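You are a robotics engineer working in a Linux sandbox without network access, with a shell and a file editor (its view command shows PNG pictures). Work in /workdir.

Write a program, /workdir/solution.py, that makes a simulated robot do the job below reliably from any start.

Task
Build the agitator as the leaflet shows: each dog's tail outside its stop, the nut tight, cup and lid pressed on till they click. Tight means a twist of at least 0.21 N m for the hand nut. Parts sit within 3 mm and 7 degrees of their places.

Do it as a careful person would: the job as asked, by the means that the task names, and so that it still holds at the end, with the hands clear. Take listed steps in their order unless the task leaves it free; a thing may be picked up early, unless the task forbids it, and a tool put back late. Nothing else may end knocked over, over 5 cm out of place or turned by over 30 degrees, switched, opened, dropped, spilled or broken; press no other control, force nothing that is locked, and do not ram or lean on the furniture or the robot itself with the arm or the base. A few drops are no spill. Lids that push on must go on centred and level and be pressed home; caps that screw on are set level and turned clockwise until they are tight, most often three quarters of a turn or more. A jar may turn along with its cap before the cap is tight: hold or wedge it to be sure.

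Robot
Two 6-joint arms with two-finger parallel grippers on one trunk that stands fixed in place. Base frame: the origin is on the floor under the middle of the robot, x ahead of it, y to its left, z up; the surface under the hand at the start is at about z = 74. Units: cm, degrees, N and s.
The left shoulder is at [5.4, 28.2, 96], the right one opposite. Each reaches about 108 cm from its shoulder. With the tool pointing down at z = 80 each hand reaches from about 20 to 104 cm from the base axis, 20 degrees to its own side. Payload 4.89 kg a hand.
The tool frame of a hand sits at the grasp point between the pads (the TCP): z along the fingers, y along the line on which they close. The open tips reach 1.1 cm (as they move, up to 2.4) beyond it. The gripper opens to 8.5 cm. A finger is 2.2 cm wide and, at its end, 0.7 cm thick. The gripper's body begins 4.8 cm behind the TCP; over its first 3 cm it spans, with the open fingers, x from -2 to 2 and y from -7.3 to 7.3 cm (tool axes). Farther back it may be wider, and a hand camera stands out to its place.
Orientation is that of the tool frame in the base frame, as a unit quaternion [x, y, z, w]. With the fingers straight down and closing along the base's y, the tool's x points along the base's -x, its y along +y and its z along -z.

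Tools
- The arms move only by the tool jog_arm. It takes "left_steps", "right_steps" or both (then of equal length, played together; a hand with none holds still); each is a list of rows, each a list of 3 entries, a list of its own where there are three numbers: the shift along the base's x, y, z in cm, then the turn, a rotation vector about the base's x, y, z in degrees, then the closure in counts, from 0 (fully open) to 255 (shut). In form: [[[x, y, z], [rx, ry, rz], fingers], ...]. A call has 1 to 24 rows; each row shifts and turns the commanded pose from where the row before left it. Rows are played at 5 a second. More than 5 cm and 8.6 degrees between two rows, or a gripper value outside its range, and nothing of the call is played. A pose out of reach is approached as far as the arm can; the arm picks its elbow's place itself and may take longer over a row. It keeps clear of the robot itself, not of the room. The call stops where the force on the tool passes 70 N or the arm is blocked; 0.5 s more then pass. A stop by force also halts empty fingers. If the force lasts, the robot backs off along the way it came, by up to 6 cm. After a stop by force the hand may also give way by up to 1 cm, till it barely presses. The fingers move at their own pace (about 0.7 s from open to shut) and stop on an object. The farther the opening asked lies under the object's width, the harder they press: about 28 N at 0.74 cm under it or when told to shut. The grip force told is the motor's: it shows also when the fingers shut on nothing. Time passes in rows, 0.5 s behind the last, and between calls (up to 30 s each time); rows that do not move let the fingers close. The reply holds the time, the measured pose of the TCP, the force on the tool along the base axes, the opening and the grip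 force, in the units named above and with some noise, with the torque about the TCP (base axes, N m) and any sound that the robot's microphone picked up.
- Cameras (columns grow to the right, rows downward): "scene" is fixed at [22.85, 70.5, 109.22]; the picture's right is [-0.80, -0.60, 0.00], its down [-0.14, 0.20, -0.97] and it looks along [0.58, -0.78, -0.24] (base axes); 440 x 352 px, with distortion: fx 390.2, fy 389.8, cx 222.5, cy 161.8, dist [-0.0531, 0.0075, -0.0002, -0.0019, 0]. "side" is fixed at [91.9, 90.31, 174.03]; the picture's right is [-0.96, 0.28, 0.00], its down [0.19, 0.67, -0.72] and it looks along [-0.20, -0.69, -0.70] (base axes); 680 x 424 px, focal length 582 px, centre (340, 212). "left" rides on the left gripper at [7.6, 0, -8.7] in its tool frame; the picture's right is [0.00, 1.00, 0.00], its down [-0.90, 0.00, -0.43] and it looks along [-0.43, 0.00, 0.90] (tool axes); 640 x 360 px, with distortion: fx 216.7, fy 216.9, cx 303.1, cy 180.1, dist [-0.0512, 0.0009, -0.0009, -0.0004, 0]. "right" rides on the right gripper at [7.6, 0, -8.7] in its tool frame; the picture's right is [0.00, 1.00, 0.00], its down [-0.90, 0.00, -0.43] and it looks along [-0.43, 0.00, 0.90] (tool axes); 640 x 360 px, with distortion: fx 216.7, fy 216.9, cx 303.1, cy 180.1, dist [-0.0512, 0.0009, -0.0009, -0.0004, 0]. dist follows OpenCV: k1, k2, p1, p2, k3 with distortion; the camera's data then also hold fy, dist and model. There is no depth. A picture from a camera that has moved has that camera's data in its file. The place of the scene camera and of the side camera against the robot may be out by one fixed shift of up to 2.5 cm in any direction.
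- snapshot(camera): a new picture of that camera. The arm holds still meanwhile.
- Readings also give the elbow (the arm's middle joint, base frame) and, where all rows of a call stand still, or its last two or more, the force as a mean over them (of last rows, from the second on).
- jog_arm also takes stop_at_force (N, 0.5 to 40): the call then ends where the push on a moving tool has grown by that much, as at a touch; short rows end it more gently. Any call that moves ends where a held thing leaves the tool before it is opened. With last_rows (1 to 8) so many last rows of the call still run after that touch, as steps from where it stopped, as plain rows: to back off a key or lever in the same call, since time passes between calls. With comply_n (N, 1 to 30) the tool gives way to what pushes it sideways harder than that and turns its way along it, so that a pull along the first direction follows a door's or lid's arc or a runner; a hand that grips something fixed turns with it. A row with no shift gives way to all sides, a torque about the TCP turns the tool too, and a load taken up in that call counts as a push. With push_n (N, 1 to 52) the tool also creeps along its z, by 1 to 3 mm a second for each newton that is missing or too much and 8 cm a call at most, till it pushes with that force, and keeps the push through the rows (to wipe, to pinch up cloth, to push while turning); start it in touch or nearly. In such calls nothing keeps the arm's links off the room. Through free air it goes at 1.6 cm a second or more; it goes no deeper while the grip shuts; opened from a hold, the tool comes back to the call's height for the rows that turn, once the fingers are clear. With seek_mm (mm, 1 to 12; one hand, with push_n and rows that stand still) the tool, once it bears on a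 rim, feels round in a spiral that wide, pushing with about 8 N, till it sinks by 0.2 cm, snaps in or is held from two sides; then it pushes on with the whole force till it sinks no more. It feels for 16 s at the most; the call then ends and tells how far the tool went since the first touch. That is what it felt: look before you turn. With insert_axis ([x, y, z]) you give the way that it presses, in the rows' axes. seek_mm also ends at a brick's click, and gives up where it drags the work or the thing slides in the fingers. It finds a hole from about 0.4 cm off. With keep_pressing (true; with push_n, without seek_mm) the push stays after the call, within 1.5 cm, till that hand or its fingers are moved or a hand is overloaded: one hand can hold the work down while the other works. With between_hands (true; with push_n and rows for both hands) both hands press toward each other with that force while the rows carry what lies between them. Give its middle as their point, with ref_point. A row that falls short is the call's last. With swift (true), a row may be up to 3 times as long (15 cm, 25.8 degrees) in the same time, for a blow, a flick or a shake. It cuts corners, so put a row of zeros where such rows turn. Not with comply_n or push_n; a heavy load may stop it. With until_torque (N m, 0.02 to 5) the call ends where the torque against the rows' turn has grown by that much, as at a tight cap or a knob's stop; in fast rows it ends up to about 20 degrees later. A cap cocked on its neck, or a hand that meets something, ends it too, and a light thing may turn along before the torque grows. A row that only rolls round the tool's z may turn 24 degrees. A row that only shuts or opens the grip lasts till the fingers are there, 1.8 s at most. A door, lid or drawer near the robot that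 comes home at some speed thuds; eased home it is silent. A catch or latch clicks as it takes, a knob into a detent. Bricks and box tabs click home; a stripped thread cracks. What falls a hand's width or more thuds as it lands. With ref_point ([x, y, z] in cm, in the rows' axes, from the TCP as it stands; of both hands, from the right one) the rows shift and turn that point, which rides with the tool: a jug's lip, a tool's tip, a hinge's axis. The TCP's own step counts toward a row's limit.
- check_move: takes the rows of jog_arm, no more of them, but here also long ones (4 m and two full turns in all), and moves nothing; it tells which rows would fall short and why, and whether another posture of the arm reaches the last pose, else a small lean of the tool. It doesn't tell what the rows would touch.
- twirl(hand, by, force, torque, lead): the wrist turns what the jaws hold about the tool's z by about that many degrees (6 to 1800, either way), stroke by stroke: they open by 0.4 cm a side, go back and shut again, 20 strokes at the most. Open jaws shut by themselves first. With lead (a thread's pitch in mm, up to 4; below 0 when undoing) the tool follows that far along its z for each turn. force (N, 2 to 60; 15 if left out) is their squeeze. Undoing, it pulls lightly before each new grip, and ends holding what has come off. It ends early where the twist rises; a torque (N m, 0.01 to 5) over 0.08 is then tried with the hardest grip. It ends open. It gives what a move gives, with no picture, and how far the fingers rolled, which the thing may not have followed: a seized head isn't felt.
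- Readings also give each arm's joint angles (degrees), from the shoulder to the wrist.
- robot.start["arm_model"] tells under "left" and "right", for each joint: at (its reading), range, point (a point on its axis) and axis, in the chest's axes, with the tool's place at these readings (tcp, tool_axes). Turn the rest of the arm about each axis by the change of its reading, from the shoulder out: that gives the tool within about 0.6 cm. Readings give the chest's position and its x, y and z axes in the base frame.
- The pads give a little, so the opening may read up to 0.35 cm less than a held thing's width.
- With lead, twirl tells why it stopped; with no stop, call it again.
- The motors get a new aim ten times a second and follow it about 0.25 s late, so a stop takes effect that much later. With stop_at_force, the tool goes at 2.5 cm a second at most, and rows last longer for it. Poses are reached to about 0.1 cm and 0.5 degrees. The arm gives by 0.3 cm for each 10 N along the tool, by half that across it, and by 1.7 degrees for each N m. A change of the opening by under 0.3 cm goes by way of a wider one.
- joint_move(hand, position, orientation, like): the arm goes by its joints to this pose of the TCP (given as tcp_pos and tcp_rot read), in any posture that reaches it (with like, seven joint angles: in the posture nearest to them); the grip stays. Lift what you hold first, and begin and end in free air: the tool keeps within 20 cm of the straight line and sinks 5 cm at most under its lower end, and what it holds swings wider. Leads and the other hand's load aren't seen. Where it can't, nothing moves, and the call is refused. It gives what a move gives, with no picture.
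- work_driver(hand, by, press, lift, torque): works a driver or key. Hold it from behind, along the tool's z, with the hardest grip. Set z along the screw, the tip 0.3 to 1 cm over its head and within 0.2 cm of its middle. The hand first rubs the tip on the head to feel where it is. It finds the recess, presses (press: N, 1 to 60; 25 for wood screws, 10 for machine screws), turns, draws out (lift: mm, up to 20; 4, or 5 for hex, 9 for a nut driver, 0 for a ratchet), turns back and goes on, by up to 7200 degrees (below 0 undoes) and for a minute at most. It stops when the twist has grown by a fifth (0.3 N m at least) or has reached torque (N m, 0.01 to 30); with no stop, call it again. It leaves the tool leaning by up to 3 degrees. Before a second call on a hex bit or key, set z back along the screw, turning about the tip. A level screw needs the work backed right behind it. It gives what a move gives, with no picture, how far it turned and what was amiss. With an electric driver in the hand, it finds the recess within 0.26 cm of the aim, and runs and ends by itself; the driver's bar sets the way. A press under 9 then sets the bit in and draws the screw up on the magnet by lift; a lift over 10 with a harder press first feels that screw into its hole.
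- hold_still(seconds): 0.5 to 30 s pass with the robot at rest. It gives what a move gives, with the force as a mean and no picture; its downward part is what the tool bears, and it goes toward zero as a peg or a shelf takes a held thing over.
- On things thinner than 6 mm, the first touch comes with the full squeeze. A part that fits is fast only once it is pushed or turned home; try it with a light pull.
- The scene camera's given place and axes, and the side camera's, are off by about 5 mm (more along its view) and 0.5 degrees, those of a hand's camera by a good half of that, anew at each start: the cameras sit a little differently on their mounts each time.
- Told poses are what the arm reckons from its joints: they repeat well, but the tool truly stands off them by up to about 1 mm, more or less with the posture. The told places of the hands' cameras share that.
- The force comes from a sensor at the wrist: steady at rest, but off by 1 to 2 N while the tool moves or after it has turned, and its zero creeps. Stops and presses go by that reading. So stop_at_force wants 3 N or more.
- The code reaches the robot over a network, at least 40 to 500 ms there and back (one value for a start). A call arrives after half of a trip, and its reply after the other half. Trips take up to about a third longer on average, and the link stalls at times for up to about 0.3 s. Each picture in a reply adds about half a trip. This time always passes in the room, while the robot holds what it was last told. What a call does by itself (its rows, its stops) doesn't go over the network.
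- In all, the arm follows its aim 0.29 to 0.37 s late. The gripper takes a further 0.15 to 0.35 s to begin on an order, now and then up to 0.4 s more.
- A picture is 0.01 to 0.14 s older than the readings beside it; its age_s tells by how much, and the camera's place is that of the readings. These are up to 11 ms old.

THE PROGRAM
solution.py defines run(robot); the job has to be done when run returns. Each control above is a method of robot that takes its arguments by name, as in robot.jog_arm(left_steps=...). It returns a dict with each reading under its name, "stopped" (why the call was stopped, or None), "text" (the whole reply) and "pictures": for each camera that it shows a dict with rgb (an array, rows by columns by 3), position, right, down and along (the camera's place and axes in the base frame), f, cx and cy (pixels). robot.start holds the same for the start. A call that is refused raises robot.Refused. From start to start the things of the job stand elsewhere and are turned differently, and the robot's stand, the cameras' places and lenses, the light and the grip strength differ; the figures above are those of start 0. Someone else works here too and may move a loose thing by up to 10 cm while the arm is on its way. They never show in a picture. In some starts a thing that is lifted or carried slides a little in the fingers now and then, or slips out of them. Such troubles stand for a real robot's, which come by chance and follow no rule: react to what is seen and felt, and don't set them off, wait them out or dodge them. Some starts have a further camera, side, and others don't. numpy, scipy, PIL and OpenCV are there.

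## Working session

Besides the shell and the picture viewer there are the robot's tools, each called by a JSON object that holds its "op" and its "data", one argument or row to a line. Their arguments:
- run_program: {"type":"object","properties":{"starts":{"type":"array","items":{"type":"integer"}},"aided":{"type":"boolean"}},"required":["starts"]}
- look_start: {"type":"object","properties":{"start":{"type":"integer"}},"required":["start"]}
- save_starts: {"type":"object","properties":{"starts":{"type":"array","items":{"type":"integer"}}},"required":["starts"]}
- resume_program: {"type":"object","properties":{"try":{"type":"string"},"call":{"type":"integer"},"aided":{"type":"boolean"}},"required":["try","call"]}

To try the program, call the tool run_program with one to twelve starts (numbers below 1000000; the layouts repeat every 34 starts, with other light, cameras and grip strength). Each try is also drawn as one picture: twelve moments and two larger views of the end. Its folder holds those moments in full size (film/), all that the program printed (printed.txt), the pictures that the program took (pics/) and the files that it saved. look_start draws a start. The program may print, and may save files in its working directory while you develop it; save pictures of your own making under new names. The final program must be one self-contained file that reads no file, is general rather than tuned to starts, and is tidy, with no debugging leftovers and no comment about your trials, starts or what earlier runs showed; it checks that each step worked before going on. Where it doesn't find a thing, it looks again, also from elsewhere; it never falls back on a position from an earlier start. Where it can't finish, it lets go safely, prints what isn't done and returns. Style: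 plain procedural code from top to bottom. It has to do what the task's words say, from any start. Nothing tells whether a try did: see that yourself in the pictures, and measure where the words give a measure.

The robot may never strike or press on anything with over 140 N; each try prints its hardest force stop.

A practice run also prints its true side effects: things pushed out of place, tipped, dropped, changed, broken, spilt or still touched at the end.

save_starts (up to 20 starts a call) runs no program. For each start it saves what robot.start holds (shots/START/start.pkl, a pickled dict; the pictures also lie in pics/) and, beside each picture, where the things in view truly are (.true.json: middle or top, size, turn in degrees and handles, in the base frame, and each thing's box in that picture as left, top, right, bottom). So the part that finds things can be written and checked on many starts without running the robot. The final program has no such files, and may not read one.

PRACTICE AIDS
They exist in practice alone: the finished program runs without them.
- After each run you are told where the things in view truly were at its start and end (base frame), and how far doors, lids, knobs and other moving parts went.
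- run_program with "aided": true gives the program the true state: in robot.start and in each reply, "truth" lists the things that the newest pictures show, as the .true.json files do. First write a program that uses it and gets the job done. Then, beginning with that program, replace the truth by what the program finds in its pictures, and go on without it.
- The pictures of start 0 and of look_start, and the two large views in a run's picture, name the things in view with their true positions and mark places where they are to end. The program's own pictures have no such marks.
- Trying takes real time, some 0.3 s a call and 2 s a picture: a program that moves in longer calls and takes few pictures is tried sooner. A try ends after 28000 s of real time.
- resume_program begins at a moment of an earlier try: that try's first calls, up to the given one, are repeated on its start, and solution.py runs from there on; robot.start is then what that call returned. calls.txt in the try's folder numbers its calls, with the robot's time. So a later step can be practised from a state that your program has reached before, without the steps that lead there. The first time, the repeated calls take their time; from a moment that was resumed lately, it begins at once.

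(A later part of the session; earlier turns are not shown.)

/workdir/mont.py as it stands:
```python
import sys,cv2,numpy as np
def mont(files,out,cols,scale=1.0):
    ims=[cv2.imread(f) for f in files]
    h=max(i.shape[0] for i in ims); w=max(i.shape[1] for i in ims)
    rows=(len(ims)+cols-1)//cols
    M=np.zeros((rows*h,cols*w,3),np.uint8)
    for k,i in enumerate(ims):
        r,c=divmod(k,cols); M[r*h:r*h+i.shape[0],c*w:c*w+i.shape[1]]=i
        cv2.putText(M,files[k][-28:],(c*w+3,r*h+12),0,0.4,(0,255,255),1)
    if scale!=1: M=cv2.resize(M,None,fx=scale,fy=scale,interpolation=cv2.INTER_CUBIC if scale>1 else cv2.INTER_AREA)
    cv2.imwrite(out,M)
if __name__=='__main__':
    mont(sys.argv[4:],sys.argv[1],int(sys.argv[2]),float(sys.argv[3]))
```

View /workdir/m.png

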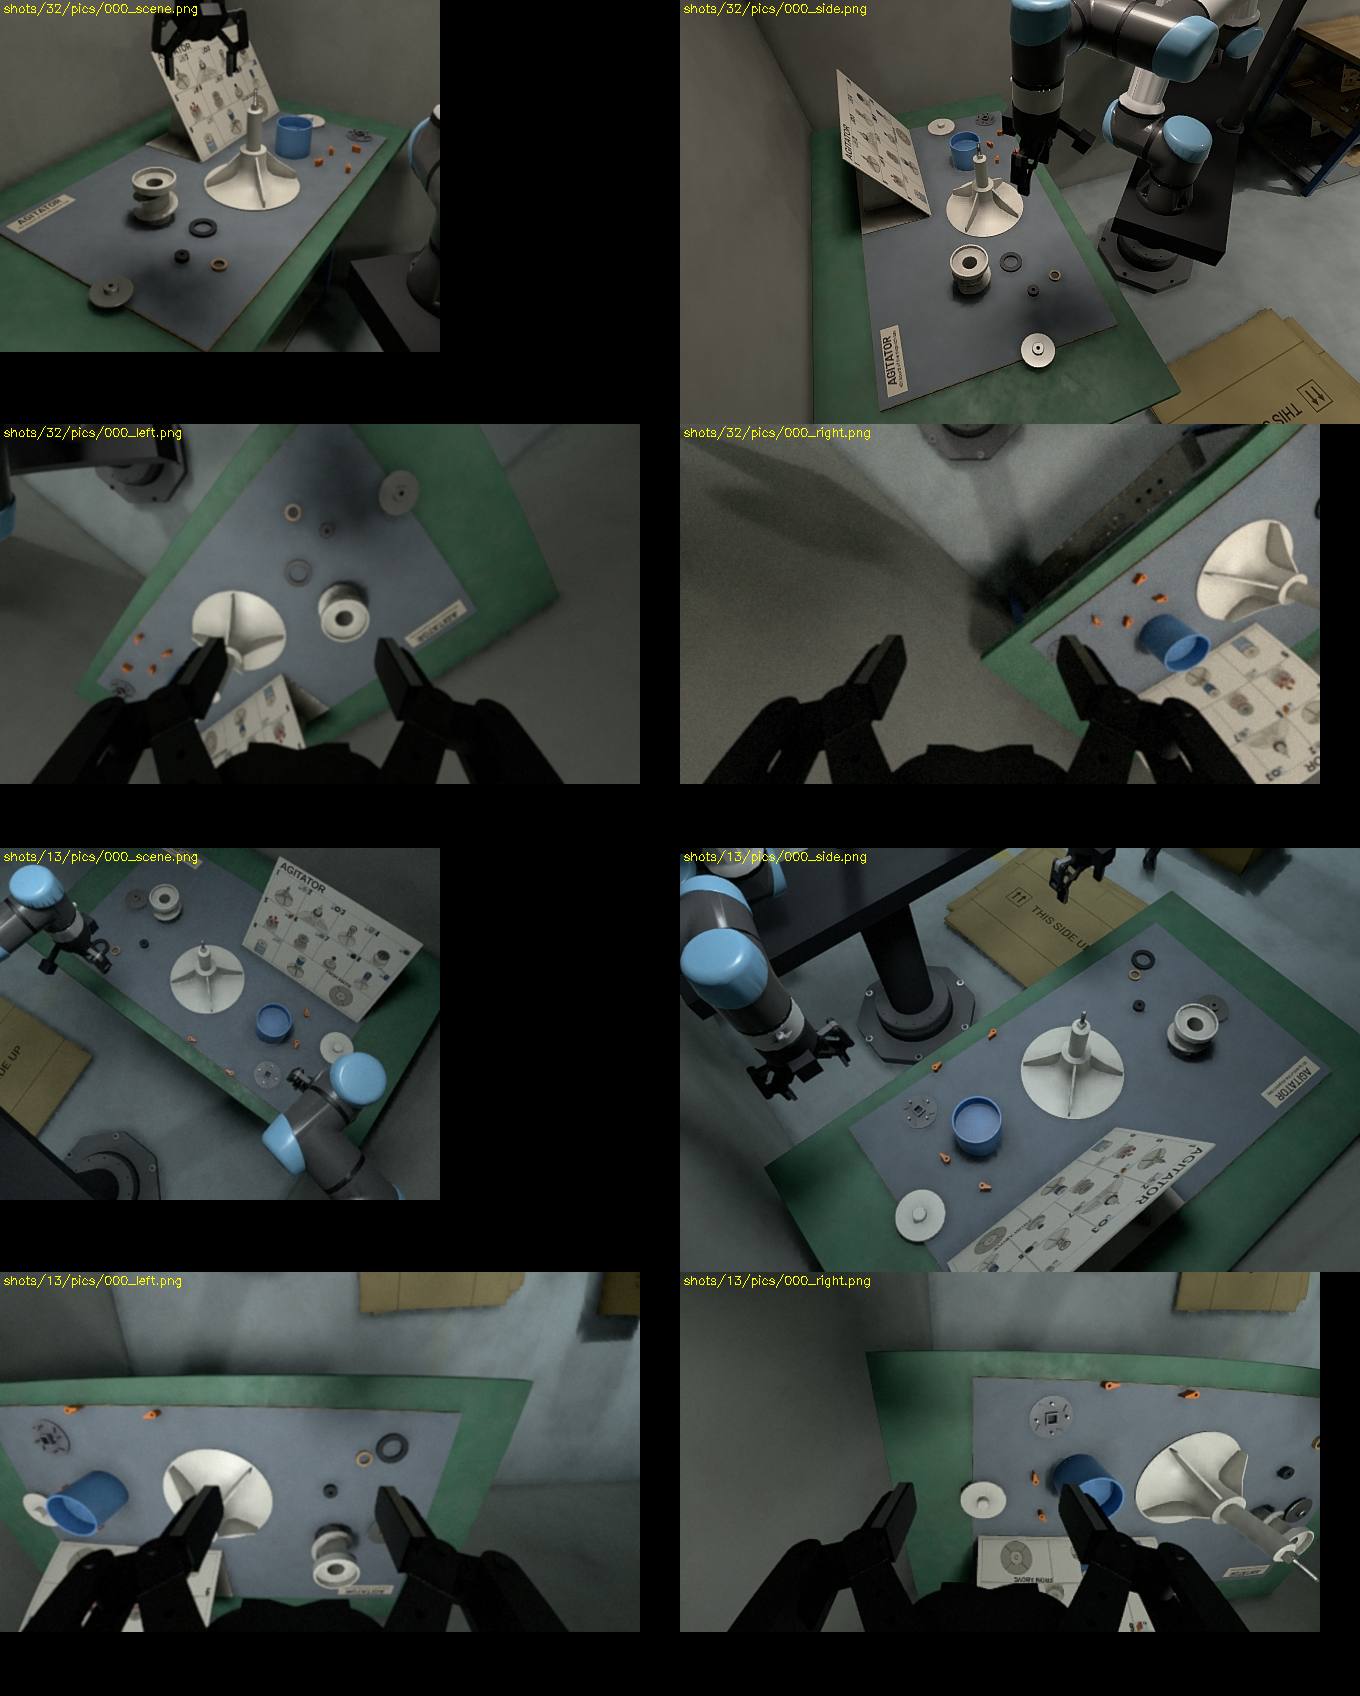

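```bash
cd /workdir; python3 mont.py m.png 3 1 shots/{0,1,2,3,4,5,6,7,8,9,10,11}/pics/000_left.png; python3 mont.py m2.png 3 1 shots/{12,14,15,16,17,18,19,20,21,22,23,24}/pics/000_side.png
```

```text
(no output)
```

View /workdir/m.png

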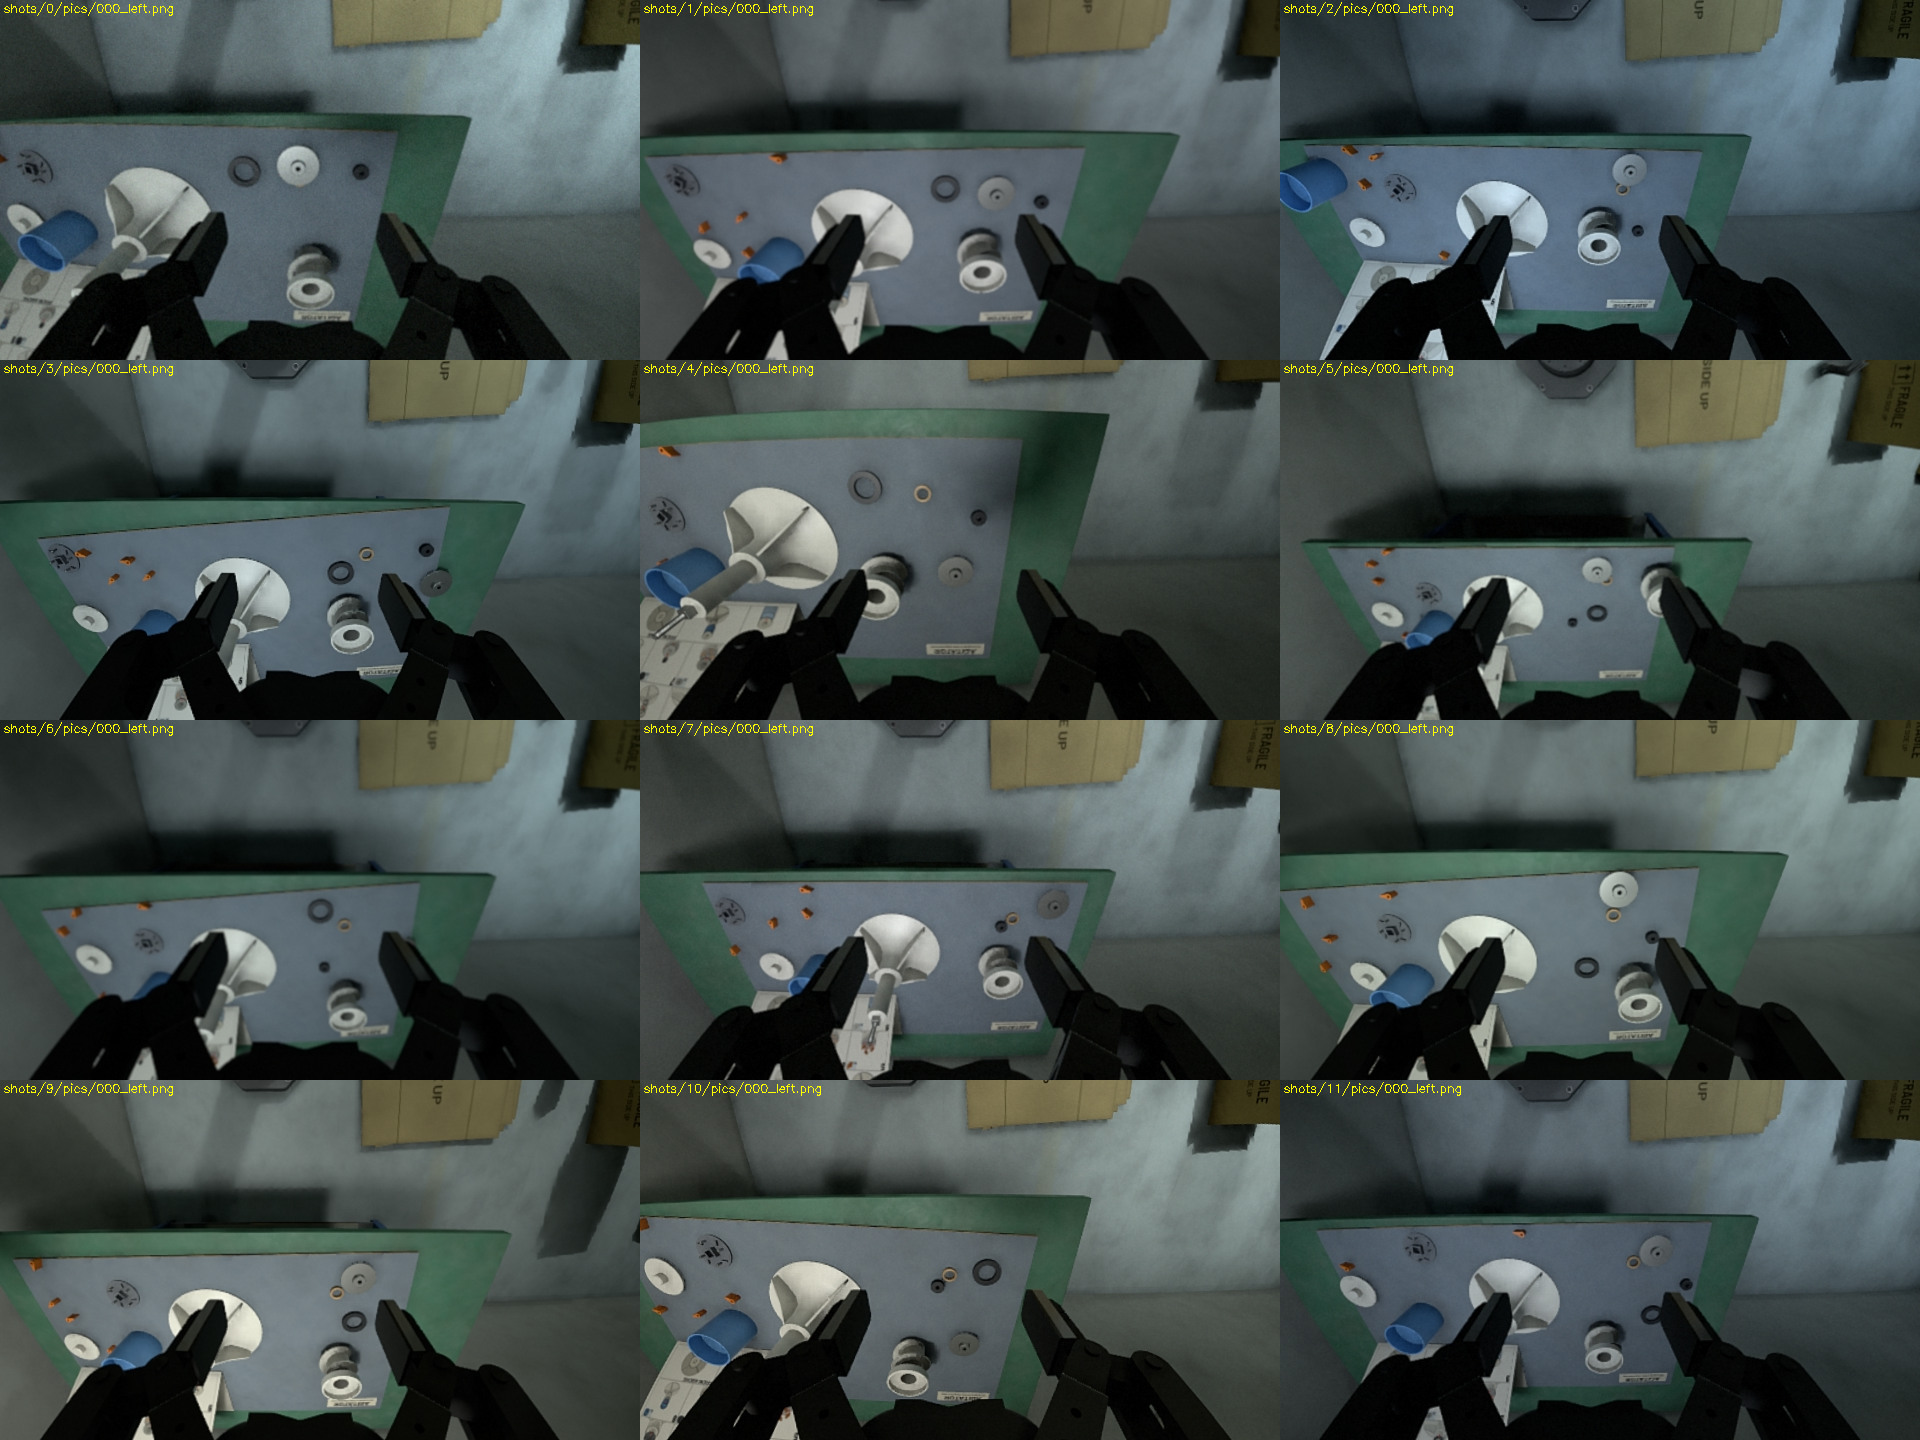

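View /workdir/m2.png

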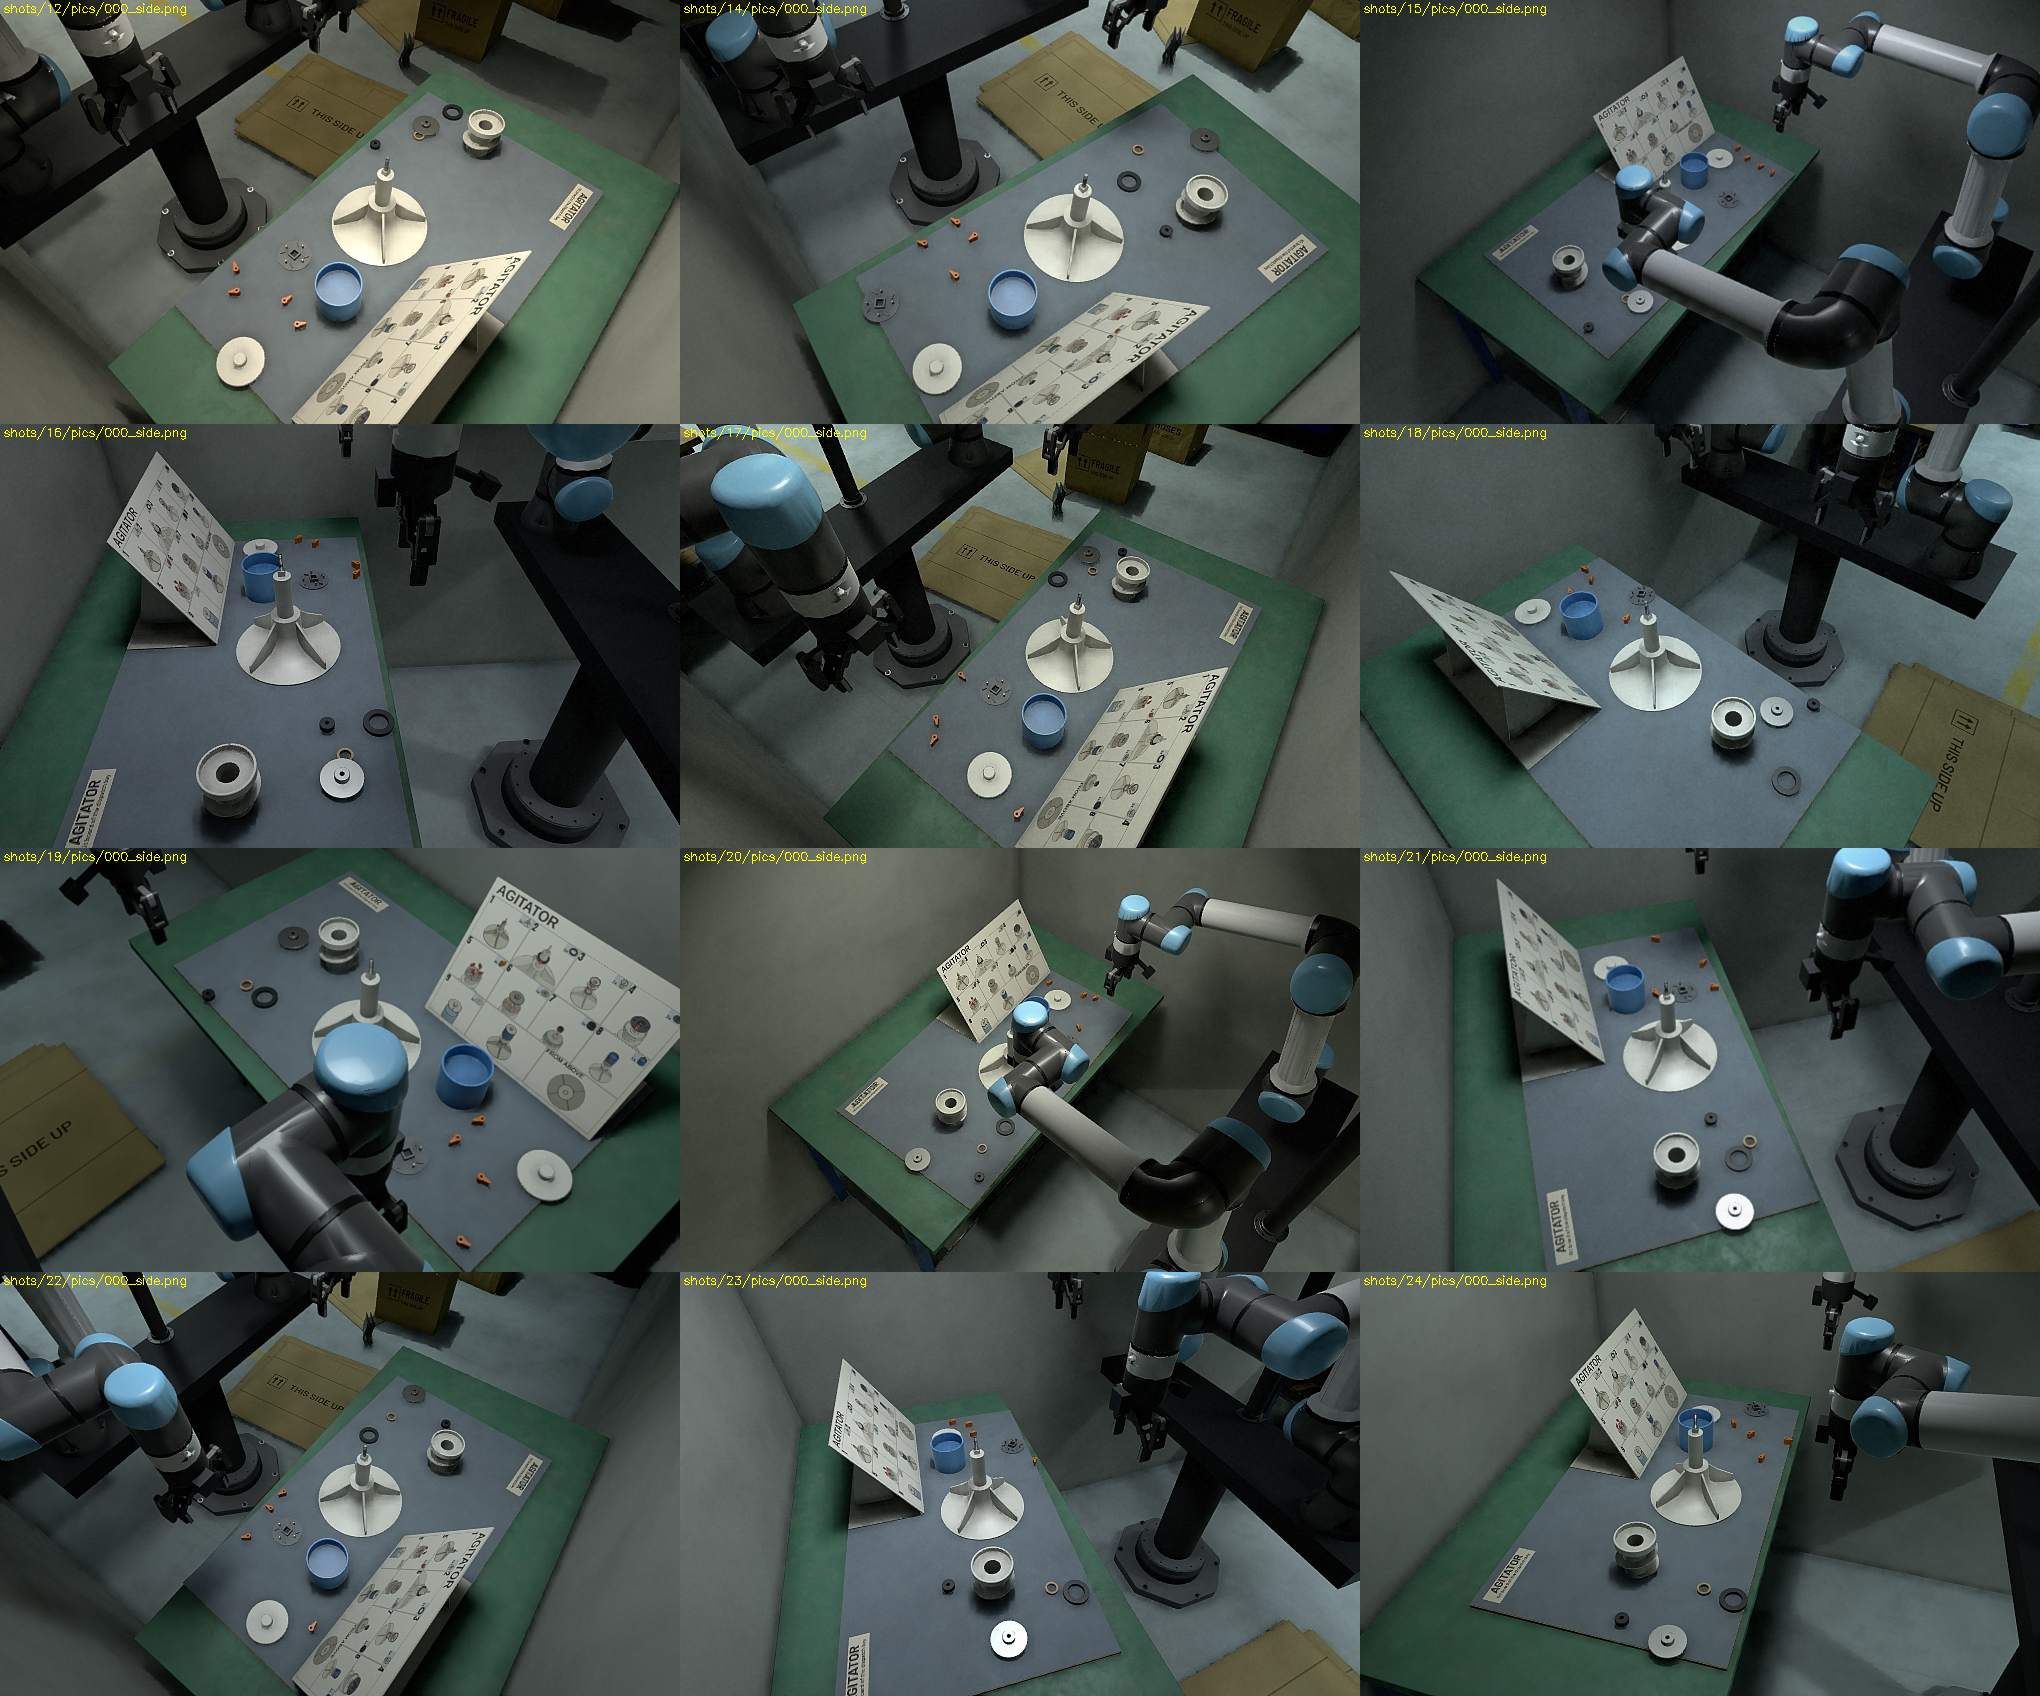

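```bash
cd /workdir; mkdir -p dev; cat > dev/xlib.py <<'E'
import numpy as np, cv2, pickle, time
from scipy.spatial.transform import Rotation as Rot
S={}
def init(robot):
    S['robot']=robot; S['last']=robot.start; S['grip']={'left':0,'right':0}; S['n']=0
    S['truth']=robot.start.get('truth')
def pose(h):
    r=S['last']; return np.array(r[h+'_tcp_pos'],float), Rot.from_quat(r[h+'_tcp_rot'])
def down(yaw=0,pitch=0):
    return Rot.from_euler('z',yaw,degrees=True)*Rot.from_euler('y',-pitch,degrees=True)*Rot.from_quat([0,1,0,0])
def call(name,**k):
    r=getattr(S['robot'],name)(**k)
    if 'left_tcp_pos' in r: S['last']=r
    return r
def show(h,r,tag=''):
    print(tag,'t',r['time_s'],r[h+'_tcp_pos'],r[h+'_tcp_rot'],'F',r[h+'_wrist_force'],'T',r[h+'_ft_torque'],'w',r[h+'_gripper_width'],r[h+'_gripper_force'],'stop',r['stopped'],[ (k,v) for k,v in r.items() if not k.startswith(('left','right','chest','time_s','stopped','text','pictures','truth'))],list(r.get('pictures',{})))
def move(h,p=None,R=None,g=None,step=4.0,astep=8.0,tag='',**k):
    p0,R0=pose(h)
    if p is None: p=p0
    if R is None: R=R0
    if g is not None: S['grip'][h]=g
    d=np.array(p,float)-p0; rv=(R*R0.inv()).as_rotvec(degrees=True)
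    n=int(max(1,np.ceil(np.linalg.norm(d)/step),np.ceil(np.linalg.norm(rv)/astep)))
    rows=[[(d/n).tolist(),(rv/n).tolist(),S['grip'][h]] for _ in range(n)]
    while rows:
        r=call('jog_arm',**{h+'_steps':rows[:24]},**k); rows=rows[24:]
        if r['stopped']: break
    show(h,r,'move '+tag)
    return r
def snap(c,tag):
    r=call('snapshot',camera=c); p=r['pictures'][c]
    pickle.dump({'pic':p,'read':{k:v for k,v in r.items() if k!='pictures'}},open(f'{tag}.pkl','wb'))
    cv2.imwrite(f'{tag}.png',p['rgb'][:,:,::-1])
    return p
def thing(name):
    t=S['truth']
    return [x for x in (t if isinstance(t,list) else t['things']) if x['name']==name]
E
cat > dev/x1.py <<'E'
def run(robot):
    init(robot)
    print(robot.start['truth'])
    h='right'
    r=move(h,[64,-37,115]); print(r['text']); print(r.keys())
    # leaflet
    for i,(y,x,z) in enumerate([(-28,80,103),(-18,88,106),(-28,88,106),(-38,88,106),(-38,84,98),(-28,84,98),(-18,84,98)]):
        move(h,[x,y,z],down(0,45))
        snap(h,f'leaf{i}')
    print(S['last']['text'])
E
cat dev/xlib.py dev/x1.py > solution.py
```

```text
(no output)
```

{"op": "run_program", "data": {
  "starts": [0],
  "aided": true
}}

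```text
start 0: the program ran to its end; ended at 14 s after 15 calls; force stops 0; side effects: none; picture: runs/004_start0/film.png
truly, at the start (base frame, cm): agitator base middle [82.8, -3.6, 86.8], turned -92.0 degrees; thrust ring middle [72.4, 15.2, 75.3], turned -92.0 degrees; auger middle [93.0, 27.3, 79.7], turned -91.0 degrees; dog cam middle [71.8, -27.4, 75.7], turned 166.0 degrees; drive dog middle [65.7, -33.7, 75.8], turned 94.0 degrees; drive dog middle [72.5, -41.2, 75.8], turned -54.0 degrees; drive dog middle [69.5, -34.5, 75.8], turned -10.0 degrees; drive dog middle [83.0, -47.0, 75.8], turned 165.0 degrees; retainer disc middle [71.1, 25.0, 76.0], turned 134.0 degrees; hand nut middle [72.1, 36.0, 75.7], turned 169.0 degrees; softener cup middle [86.3, -24.6, 79.1], turned 174.0 degrees; cup lid middle [84.9, -36.8, 76.1], turned 0.0 degrees
truly, at the end (base frame, cm): agitator base middle [82.8, -3.6, 86.8], turned -92.0 degrees; thrust ring middle [72.4, 15.2, 75.3], turned -92.0 degrees; auger middle [93.0, 27.3, 79.7], turned -91.0 degrees; dog cam middle [71.8, -27.4, 75.7], turned 166.0 degrees; drive dog middle [65.7, -33.7, 75.8], turned 94.0 degrees; drive dog middle [72.5, -41.2, 75.8], turned -54.0 degrees; drive dog middle [69.5, -34.5, 75.8], turned -10.0 degrees; drive dog middle [83.0, -47.0, 75.8], turned 165.0 degrees; retainer disc middle [71.1, 25.0, 76.0], turned 134.0 degrees; hand nut middle [72.1, 36.0, 75.7], turned 169.0 degrees; softener cup middle [86.3, -24.6, 79.1], turned 174.0 degrees; cup lid middle [84.9, -36.8, 76.1], turned 0.0 degrees; leaflet middle [107.3, -26.8, 88.2], turned -92.0 degrees; agitator kit board middle [90.8, -3.8, 74.9], turned -92.0 degrees
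torque: [-0.04, -0.02, -0.02]
right_gripper_width: 8.52
right_gripper_force: 0.0
right_joint angles: [-8.4, 10.1, 0.0, 78.0, 88.1, 90.1, -8.4]
right_elbow: [13.49, -42.4, 137.81]
right joints allow a turn about the tool's z of: [180.0, -160.0]
chest position: [-0.01, -0.0, 96.0]
chest axes: [[1.0, 0.0, 0.0], [0.0, 1.0, 0.0], [0.0, 0.0, 1.0]]
dict_keys(['stopped', 'text', 'time_s', 'left_tcp_pos', 'left_tcp_rot', 'left_wrist_force', 'left_ft_torque', 'left_gripper_width', 'left_gripper_force', 'left_joint angles', 'left_elbow', 'right_tcp_pos', 'right_tcp_rot', 'right_wrist_force', 'right_ft_torque', 'right_gripper_width', 'right_gripper_force', 'right_joint angles', 'right_elbow', "right joints allow a turn about the tool's z of", 'chest position', 'chest axes', 'truth', 'pictures'])
move  t 3.7 [79.94, -28.01, 103.11] [0.002, 0.925, 0.001, 0.381] F [-0.3, 0.2, -0.1] T [-0.02, 0.0, -0.01] w 8.52 0.1 stop None [] []
move  t 5.5 [88.01, -17.98, 105.91] [0.001, 0.924, -0.003, 0.383] F [-0.2, 0.1, -0.2] T [0.0, -0.01, -0.01] w 8.52 0.1 stop None [] []
move  t 7.2 [87.99, -27.95, 106.06] [-0.004, 0.923, 0.0, 0.384] F [-0.2, 0.4, -0.6] T [-0.03, 0.0, -0.06] w 8.52 0.2 stop None [] []
move  t 8.8 [88.06, -38.04, 106.01] [0.0, 0.924, 0.002, 0.382] F [-0.7, 0.0, 0.1] T [0.0, 0.0, -0.03] w 8.52 0.0 stop None [] []
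move  t 10.5 [84.0, -38.1, 97.97] [0.002, 0.924, 0.001, 0.383] F [0.0, 0.5, -0.1] T [-0.02, 0.04, -0.03] w 8.52 0.2 stop None [] []
move  t 12.1 [83.97, -27.94, 97.92] [0.001, 0.923, -0.003, 0.384] F [-0.4, 0.4, 0.0] T [-0.02, 0.0, -0.04] w 8.52 0.1 stop None [] []
move  t 13.9 [84.02, -17.94, 98.03] [-0.003, 0.924, 0.002, 0.382] F [-0.3, -0.1, 0.2] T [0.03, 0.02, 0.01] w 8.52 0.0 stop None [] []
time_s: 13.9
left_tcp_pos: [64.43, 25.87, 102.36]
left_tcp_rot: [0.0, 1.0, 0.0, 0.0]
left_wrist_force: [-2.3, 0.2, -0.7]
left_ft_torque: [-0.03, -0.33, 0.0]
left_gripper_width: 8.52
left_gripper_force: 0.0
left_joint angles: [2.7, 15.4, 0.0, 89.9, 105.4, 90.0, 2.7]
left_elbow: [17.32, 40.8, 137.0]
right_tcp_pos: [84.02, -17.94, 98.03]
right_tcp_rot: [-0.003, 0.924, 0.002, 0.382]
right_wrist_force: [-0.3, -0.1, 0.2]
right_ft_torque: [0.03, 0.02, 0.01]
right_gripper_width: 8.52
right_gripper_force: 0.0
right_joint angles: [9.6, 35.6, 0.0, 89.2, 169.3, 96.4, 6.6]
right_elbow: [30.3, -37.19, 130.6]
right joints allow a turn about the tool's z of: [160.0, -180.0]
chest position: [-0.01, -0.0, 96.0]
chest axes: [[1.0, 0.0001, 0.0], [-0.0001, 1.0, 0.0], [0.0, 0.0, 1.0]]
```

```bash
cd /workdir; ls -R runs/004_start0 | head -60; head -c 2500 runs/004_start0/printed.txt | tail -c 900; cat runs/004_start0/calls.txt | cut -c1-200 | head -5; python3 - <<'E'
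import cv2,numpy as np
ims=[cv2.rotate(cv2.imread(f'runs/004_start0/leaf{i}.png'),cv2.ROTATE_180) for i in range(7)]
M=np.vstack([np.hstack([ims[0],ims[2]]),np.hstack([ims[1],ims[3]]),np.hstack([ims[6],ims[4]])])
cv2.imwrite('m.png',cv2.resize(M,None,fx=1.5,fy=1.5,interpolation=cv2.INTER_CUBIC))
E
```

```text
runs/004_start0:
calls.txt
film
film.png
leaf0.pkl
leaf0.png
leaf1.pkl
leaf1.png
leaf2.pkl
leaf2.png
leaf3.pkl
leaf3.png
leaf4.pkl
leaf4.png
leaf5.pkl
leaf5.png
leaf6.pkl
leaf6.png
pics
printed.txt
solution.py

runs/004_start0/film:
00_0s.png
01_0s.png
02_6s.png
03_6s.png
04_6s.png
05_6s.png
06_11s.png
07_11s.png
08_11s.png
09_11s.png
10_14s.png
11_14s.png

runs/004_start0/pics:
000_left.json
000_left.png
000_right.json
000_right.png
000_scene.json
000_scene.png
000_side.json
000_side.png
003_right.json
003_right.png
006_right.json
006_right.png
008_right.json
008_right.png
010_right.json
010_right.png
012_right.json
012_right.png
015_right.json
015_right.png
017_right.json
017_right.png
01, -37.02, 114.97] [0.0, 1.0, -0.001, 0.001] F [-0.2, 0.3, 0.0] T [-0.04, -0.02, -0.02] w 8.52 0.0 stop None [] []
time_s: 1.7
left_tcp_pos: [64.44, 25.86, 102.36]
left_tcp_rot: [0.0, 1.0, 0.0, 0.0]
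left_wrist_force: [-0.6, 0.4, -0.7]
left_ft_torque: [-0.07, -0.08, 0.0]
left_gripper_width: 8.52
left_gripper_force: 0.0
left_joint angles: [2.7, 15.5, 0.0, 89.9, 105.4, 90.0, 2.7]
left_elbow: [17.32, 40.8, 137.0]
right_tcp_pos: [64.01, -37.02, 114.97]
right_tcp_rot: [0.0, 1.0, -0.001, 0.001]
right_wrist_force: [-0.2, 0.3, 0.0]
right_ft_torque: [-0.04, -0.02, -0.02]
right_gripper_width: 8.52
right_gripper_force: 0.0
right_joint angles: [-8.4, 10.1, 0.0, 78.0, 88.1, 90.1, -8.4]
right_elbow: [13.49, -42.4, 137.81]
right joints allow a turn about the tool's z of: [180.0, -160.0]
chest position: [-0.01, -0.0, 96.0]
chest axes: [[1.0, 0.0, 0.0], [0.0, 1.0, 0.0], [0.0, 0.0, 1.0]]
dict_keys(['stopp1 1.7 s jog_arm
2 3.7 s jog_arm
3 3.8 s snapshot
4 5.5 s jog_arm
5 5.7 s snapshot
```

View /workdir/m.png

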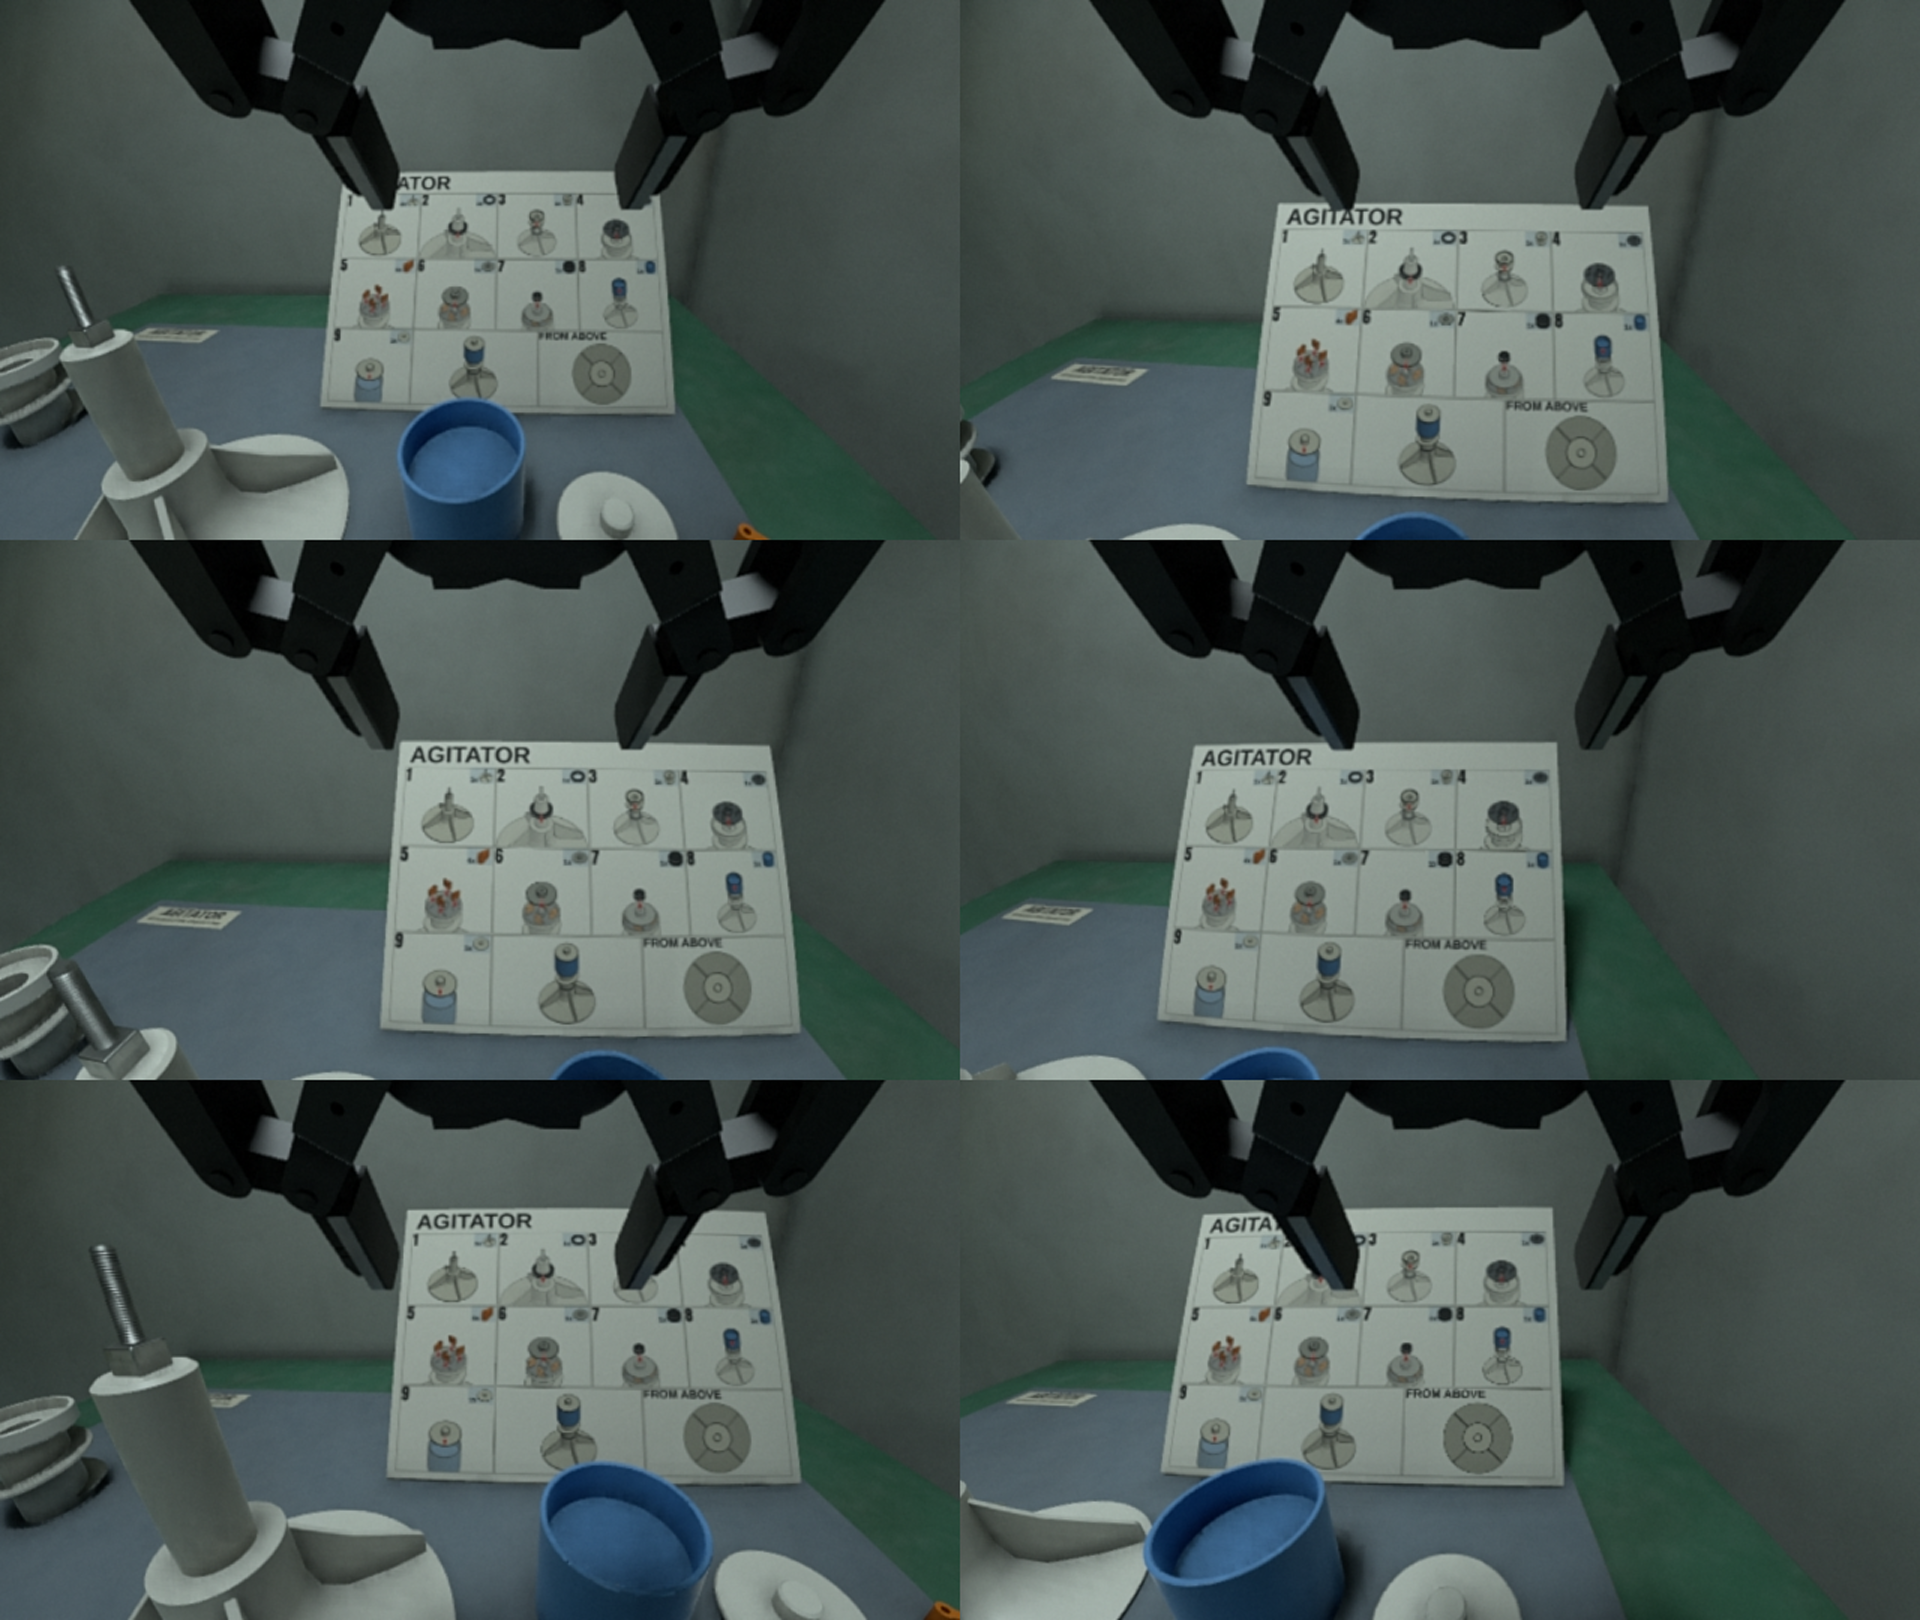

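```bash
cd /workdir; cat >> dev/xlib.py <<'E'
CAMP=np.array([7.6,0,-8.7]); CAMA=np.array([-0.431,0,0.9025])
def look(h,target,dist,yaw,pitch,tag,above=None):
    R=down(yaw,pitch)
    p=np.array(target,float)-R.apply(CAMP+CAMA*dist)
    if above is not None:
        p0,_=pose(h)
        move(h,[p0[0],p0[1],max(above,p0[2])]); move(h,[p[0],p[1],max(above,p[2])],R)
    move(h,p,R,tag=tag)
    return snap(h,tag)
E
cat > dev/x1.py <<'E'
def run(robot):
    init(robot)
    h='right'
    move(h,[84,-28,108],down(0,35))
    look(h,[107.8,-11.5,88.5],15,0,30,'l5')
    look(h,[107.5,-22,88.5],15,0,30,'l6')
    look(h,[112.5,-42,95.5],15,0,30,'l4')
    move(h,[80,-30,105],down(0,0))
    c=thing('dog cam')[0]['centre']
    look(h,c,14,0,-25,'cam_top')
    look(h,c,14,0,0,'cam_a')
    look(h,c,14,0,25,'cam_b')
    look(h,c,14,60,25,'cam_c',above=92)
    d=thing('drive dog')
    look(h,d[2]['centre'],14,0,-25,'dog_top',above=92)
    look(h,d[2]['centre'],14,0,25,'dog_b')
    look(h,thing('cup lid')[0]['centre'],16,0,20,'lid',above=95)
    look(h,thing('softener cup')[0]['centre'],20,0,0,'cup',above=95)
    move(h,[60,-35,110],down(0,0))
    h='left'
    for n,t in [('thrust ring','ring'),('retainer disc','disc'),('hand nut','nut')]:
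        c=thing(n)[0]['centre']
        look(h,c,15,0,-22,t+'_top',above=95)
        look(h,c,15,0,25,t+'_b')
    c=thing('auger')[0]['centre']
    look(h,[c[0],c[1],84],15,0,-25,'aug_top',above=98)
    look(h,[c[0],c[1],82],16,0,10,'aug_a')
    look(h,c,19,0,40,'aug_b')
    c=thing('agitator base')[0]['centre']
    look(h,[c[0],c[1],95],17,0,-25,'base_top',above=108)
    look(h,[c[0],c[1],95],16,0,15,'base_a')
    look(h,[c[0],c[1],92],20,0,55,'base_b')
E
cat dev/xlib.py dev/x1.py > solution.py
```

```text
(no output)
```

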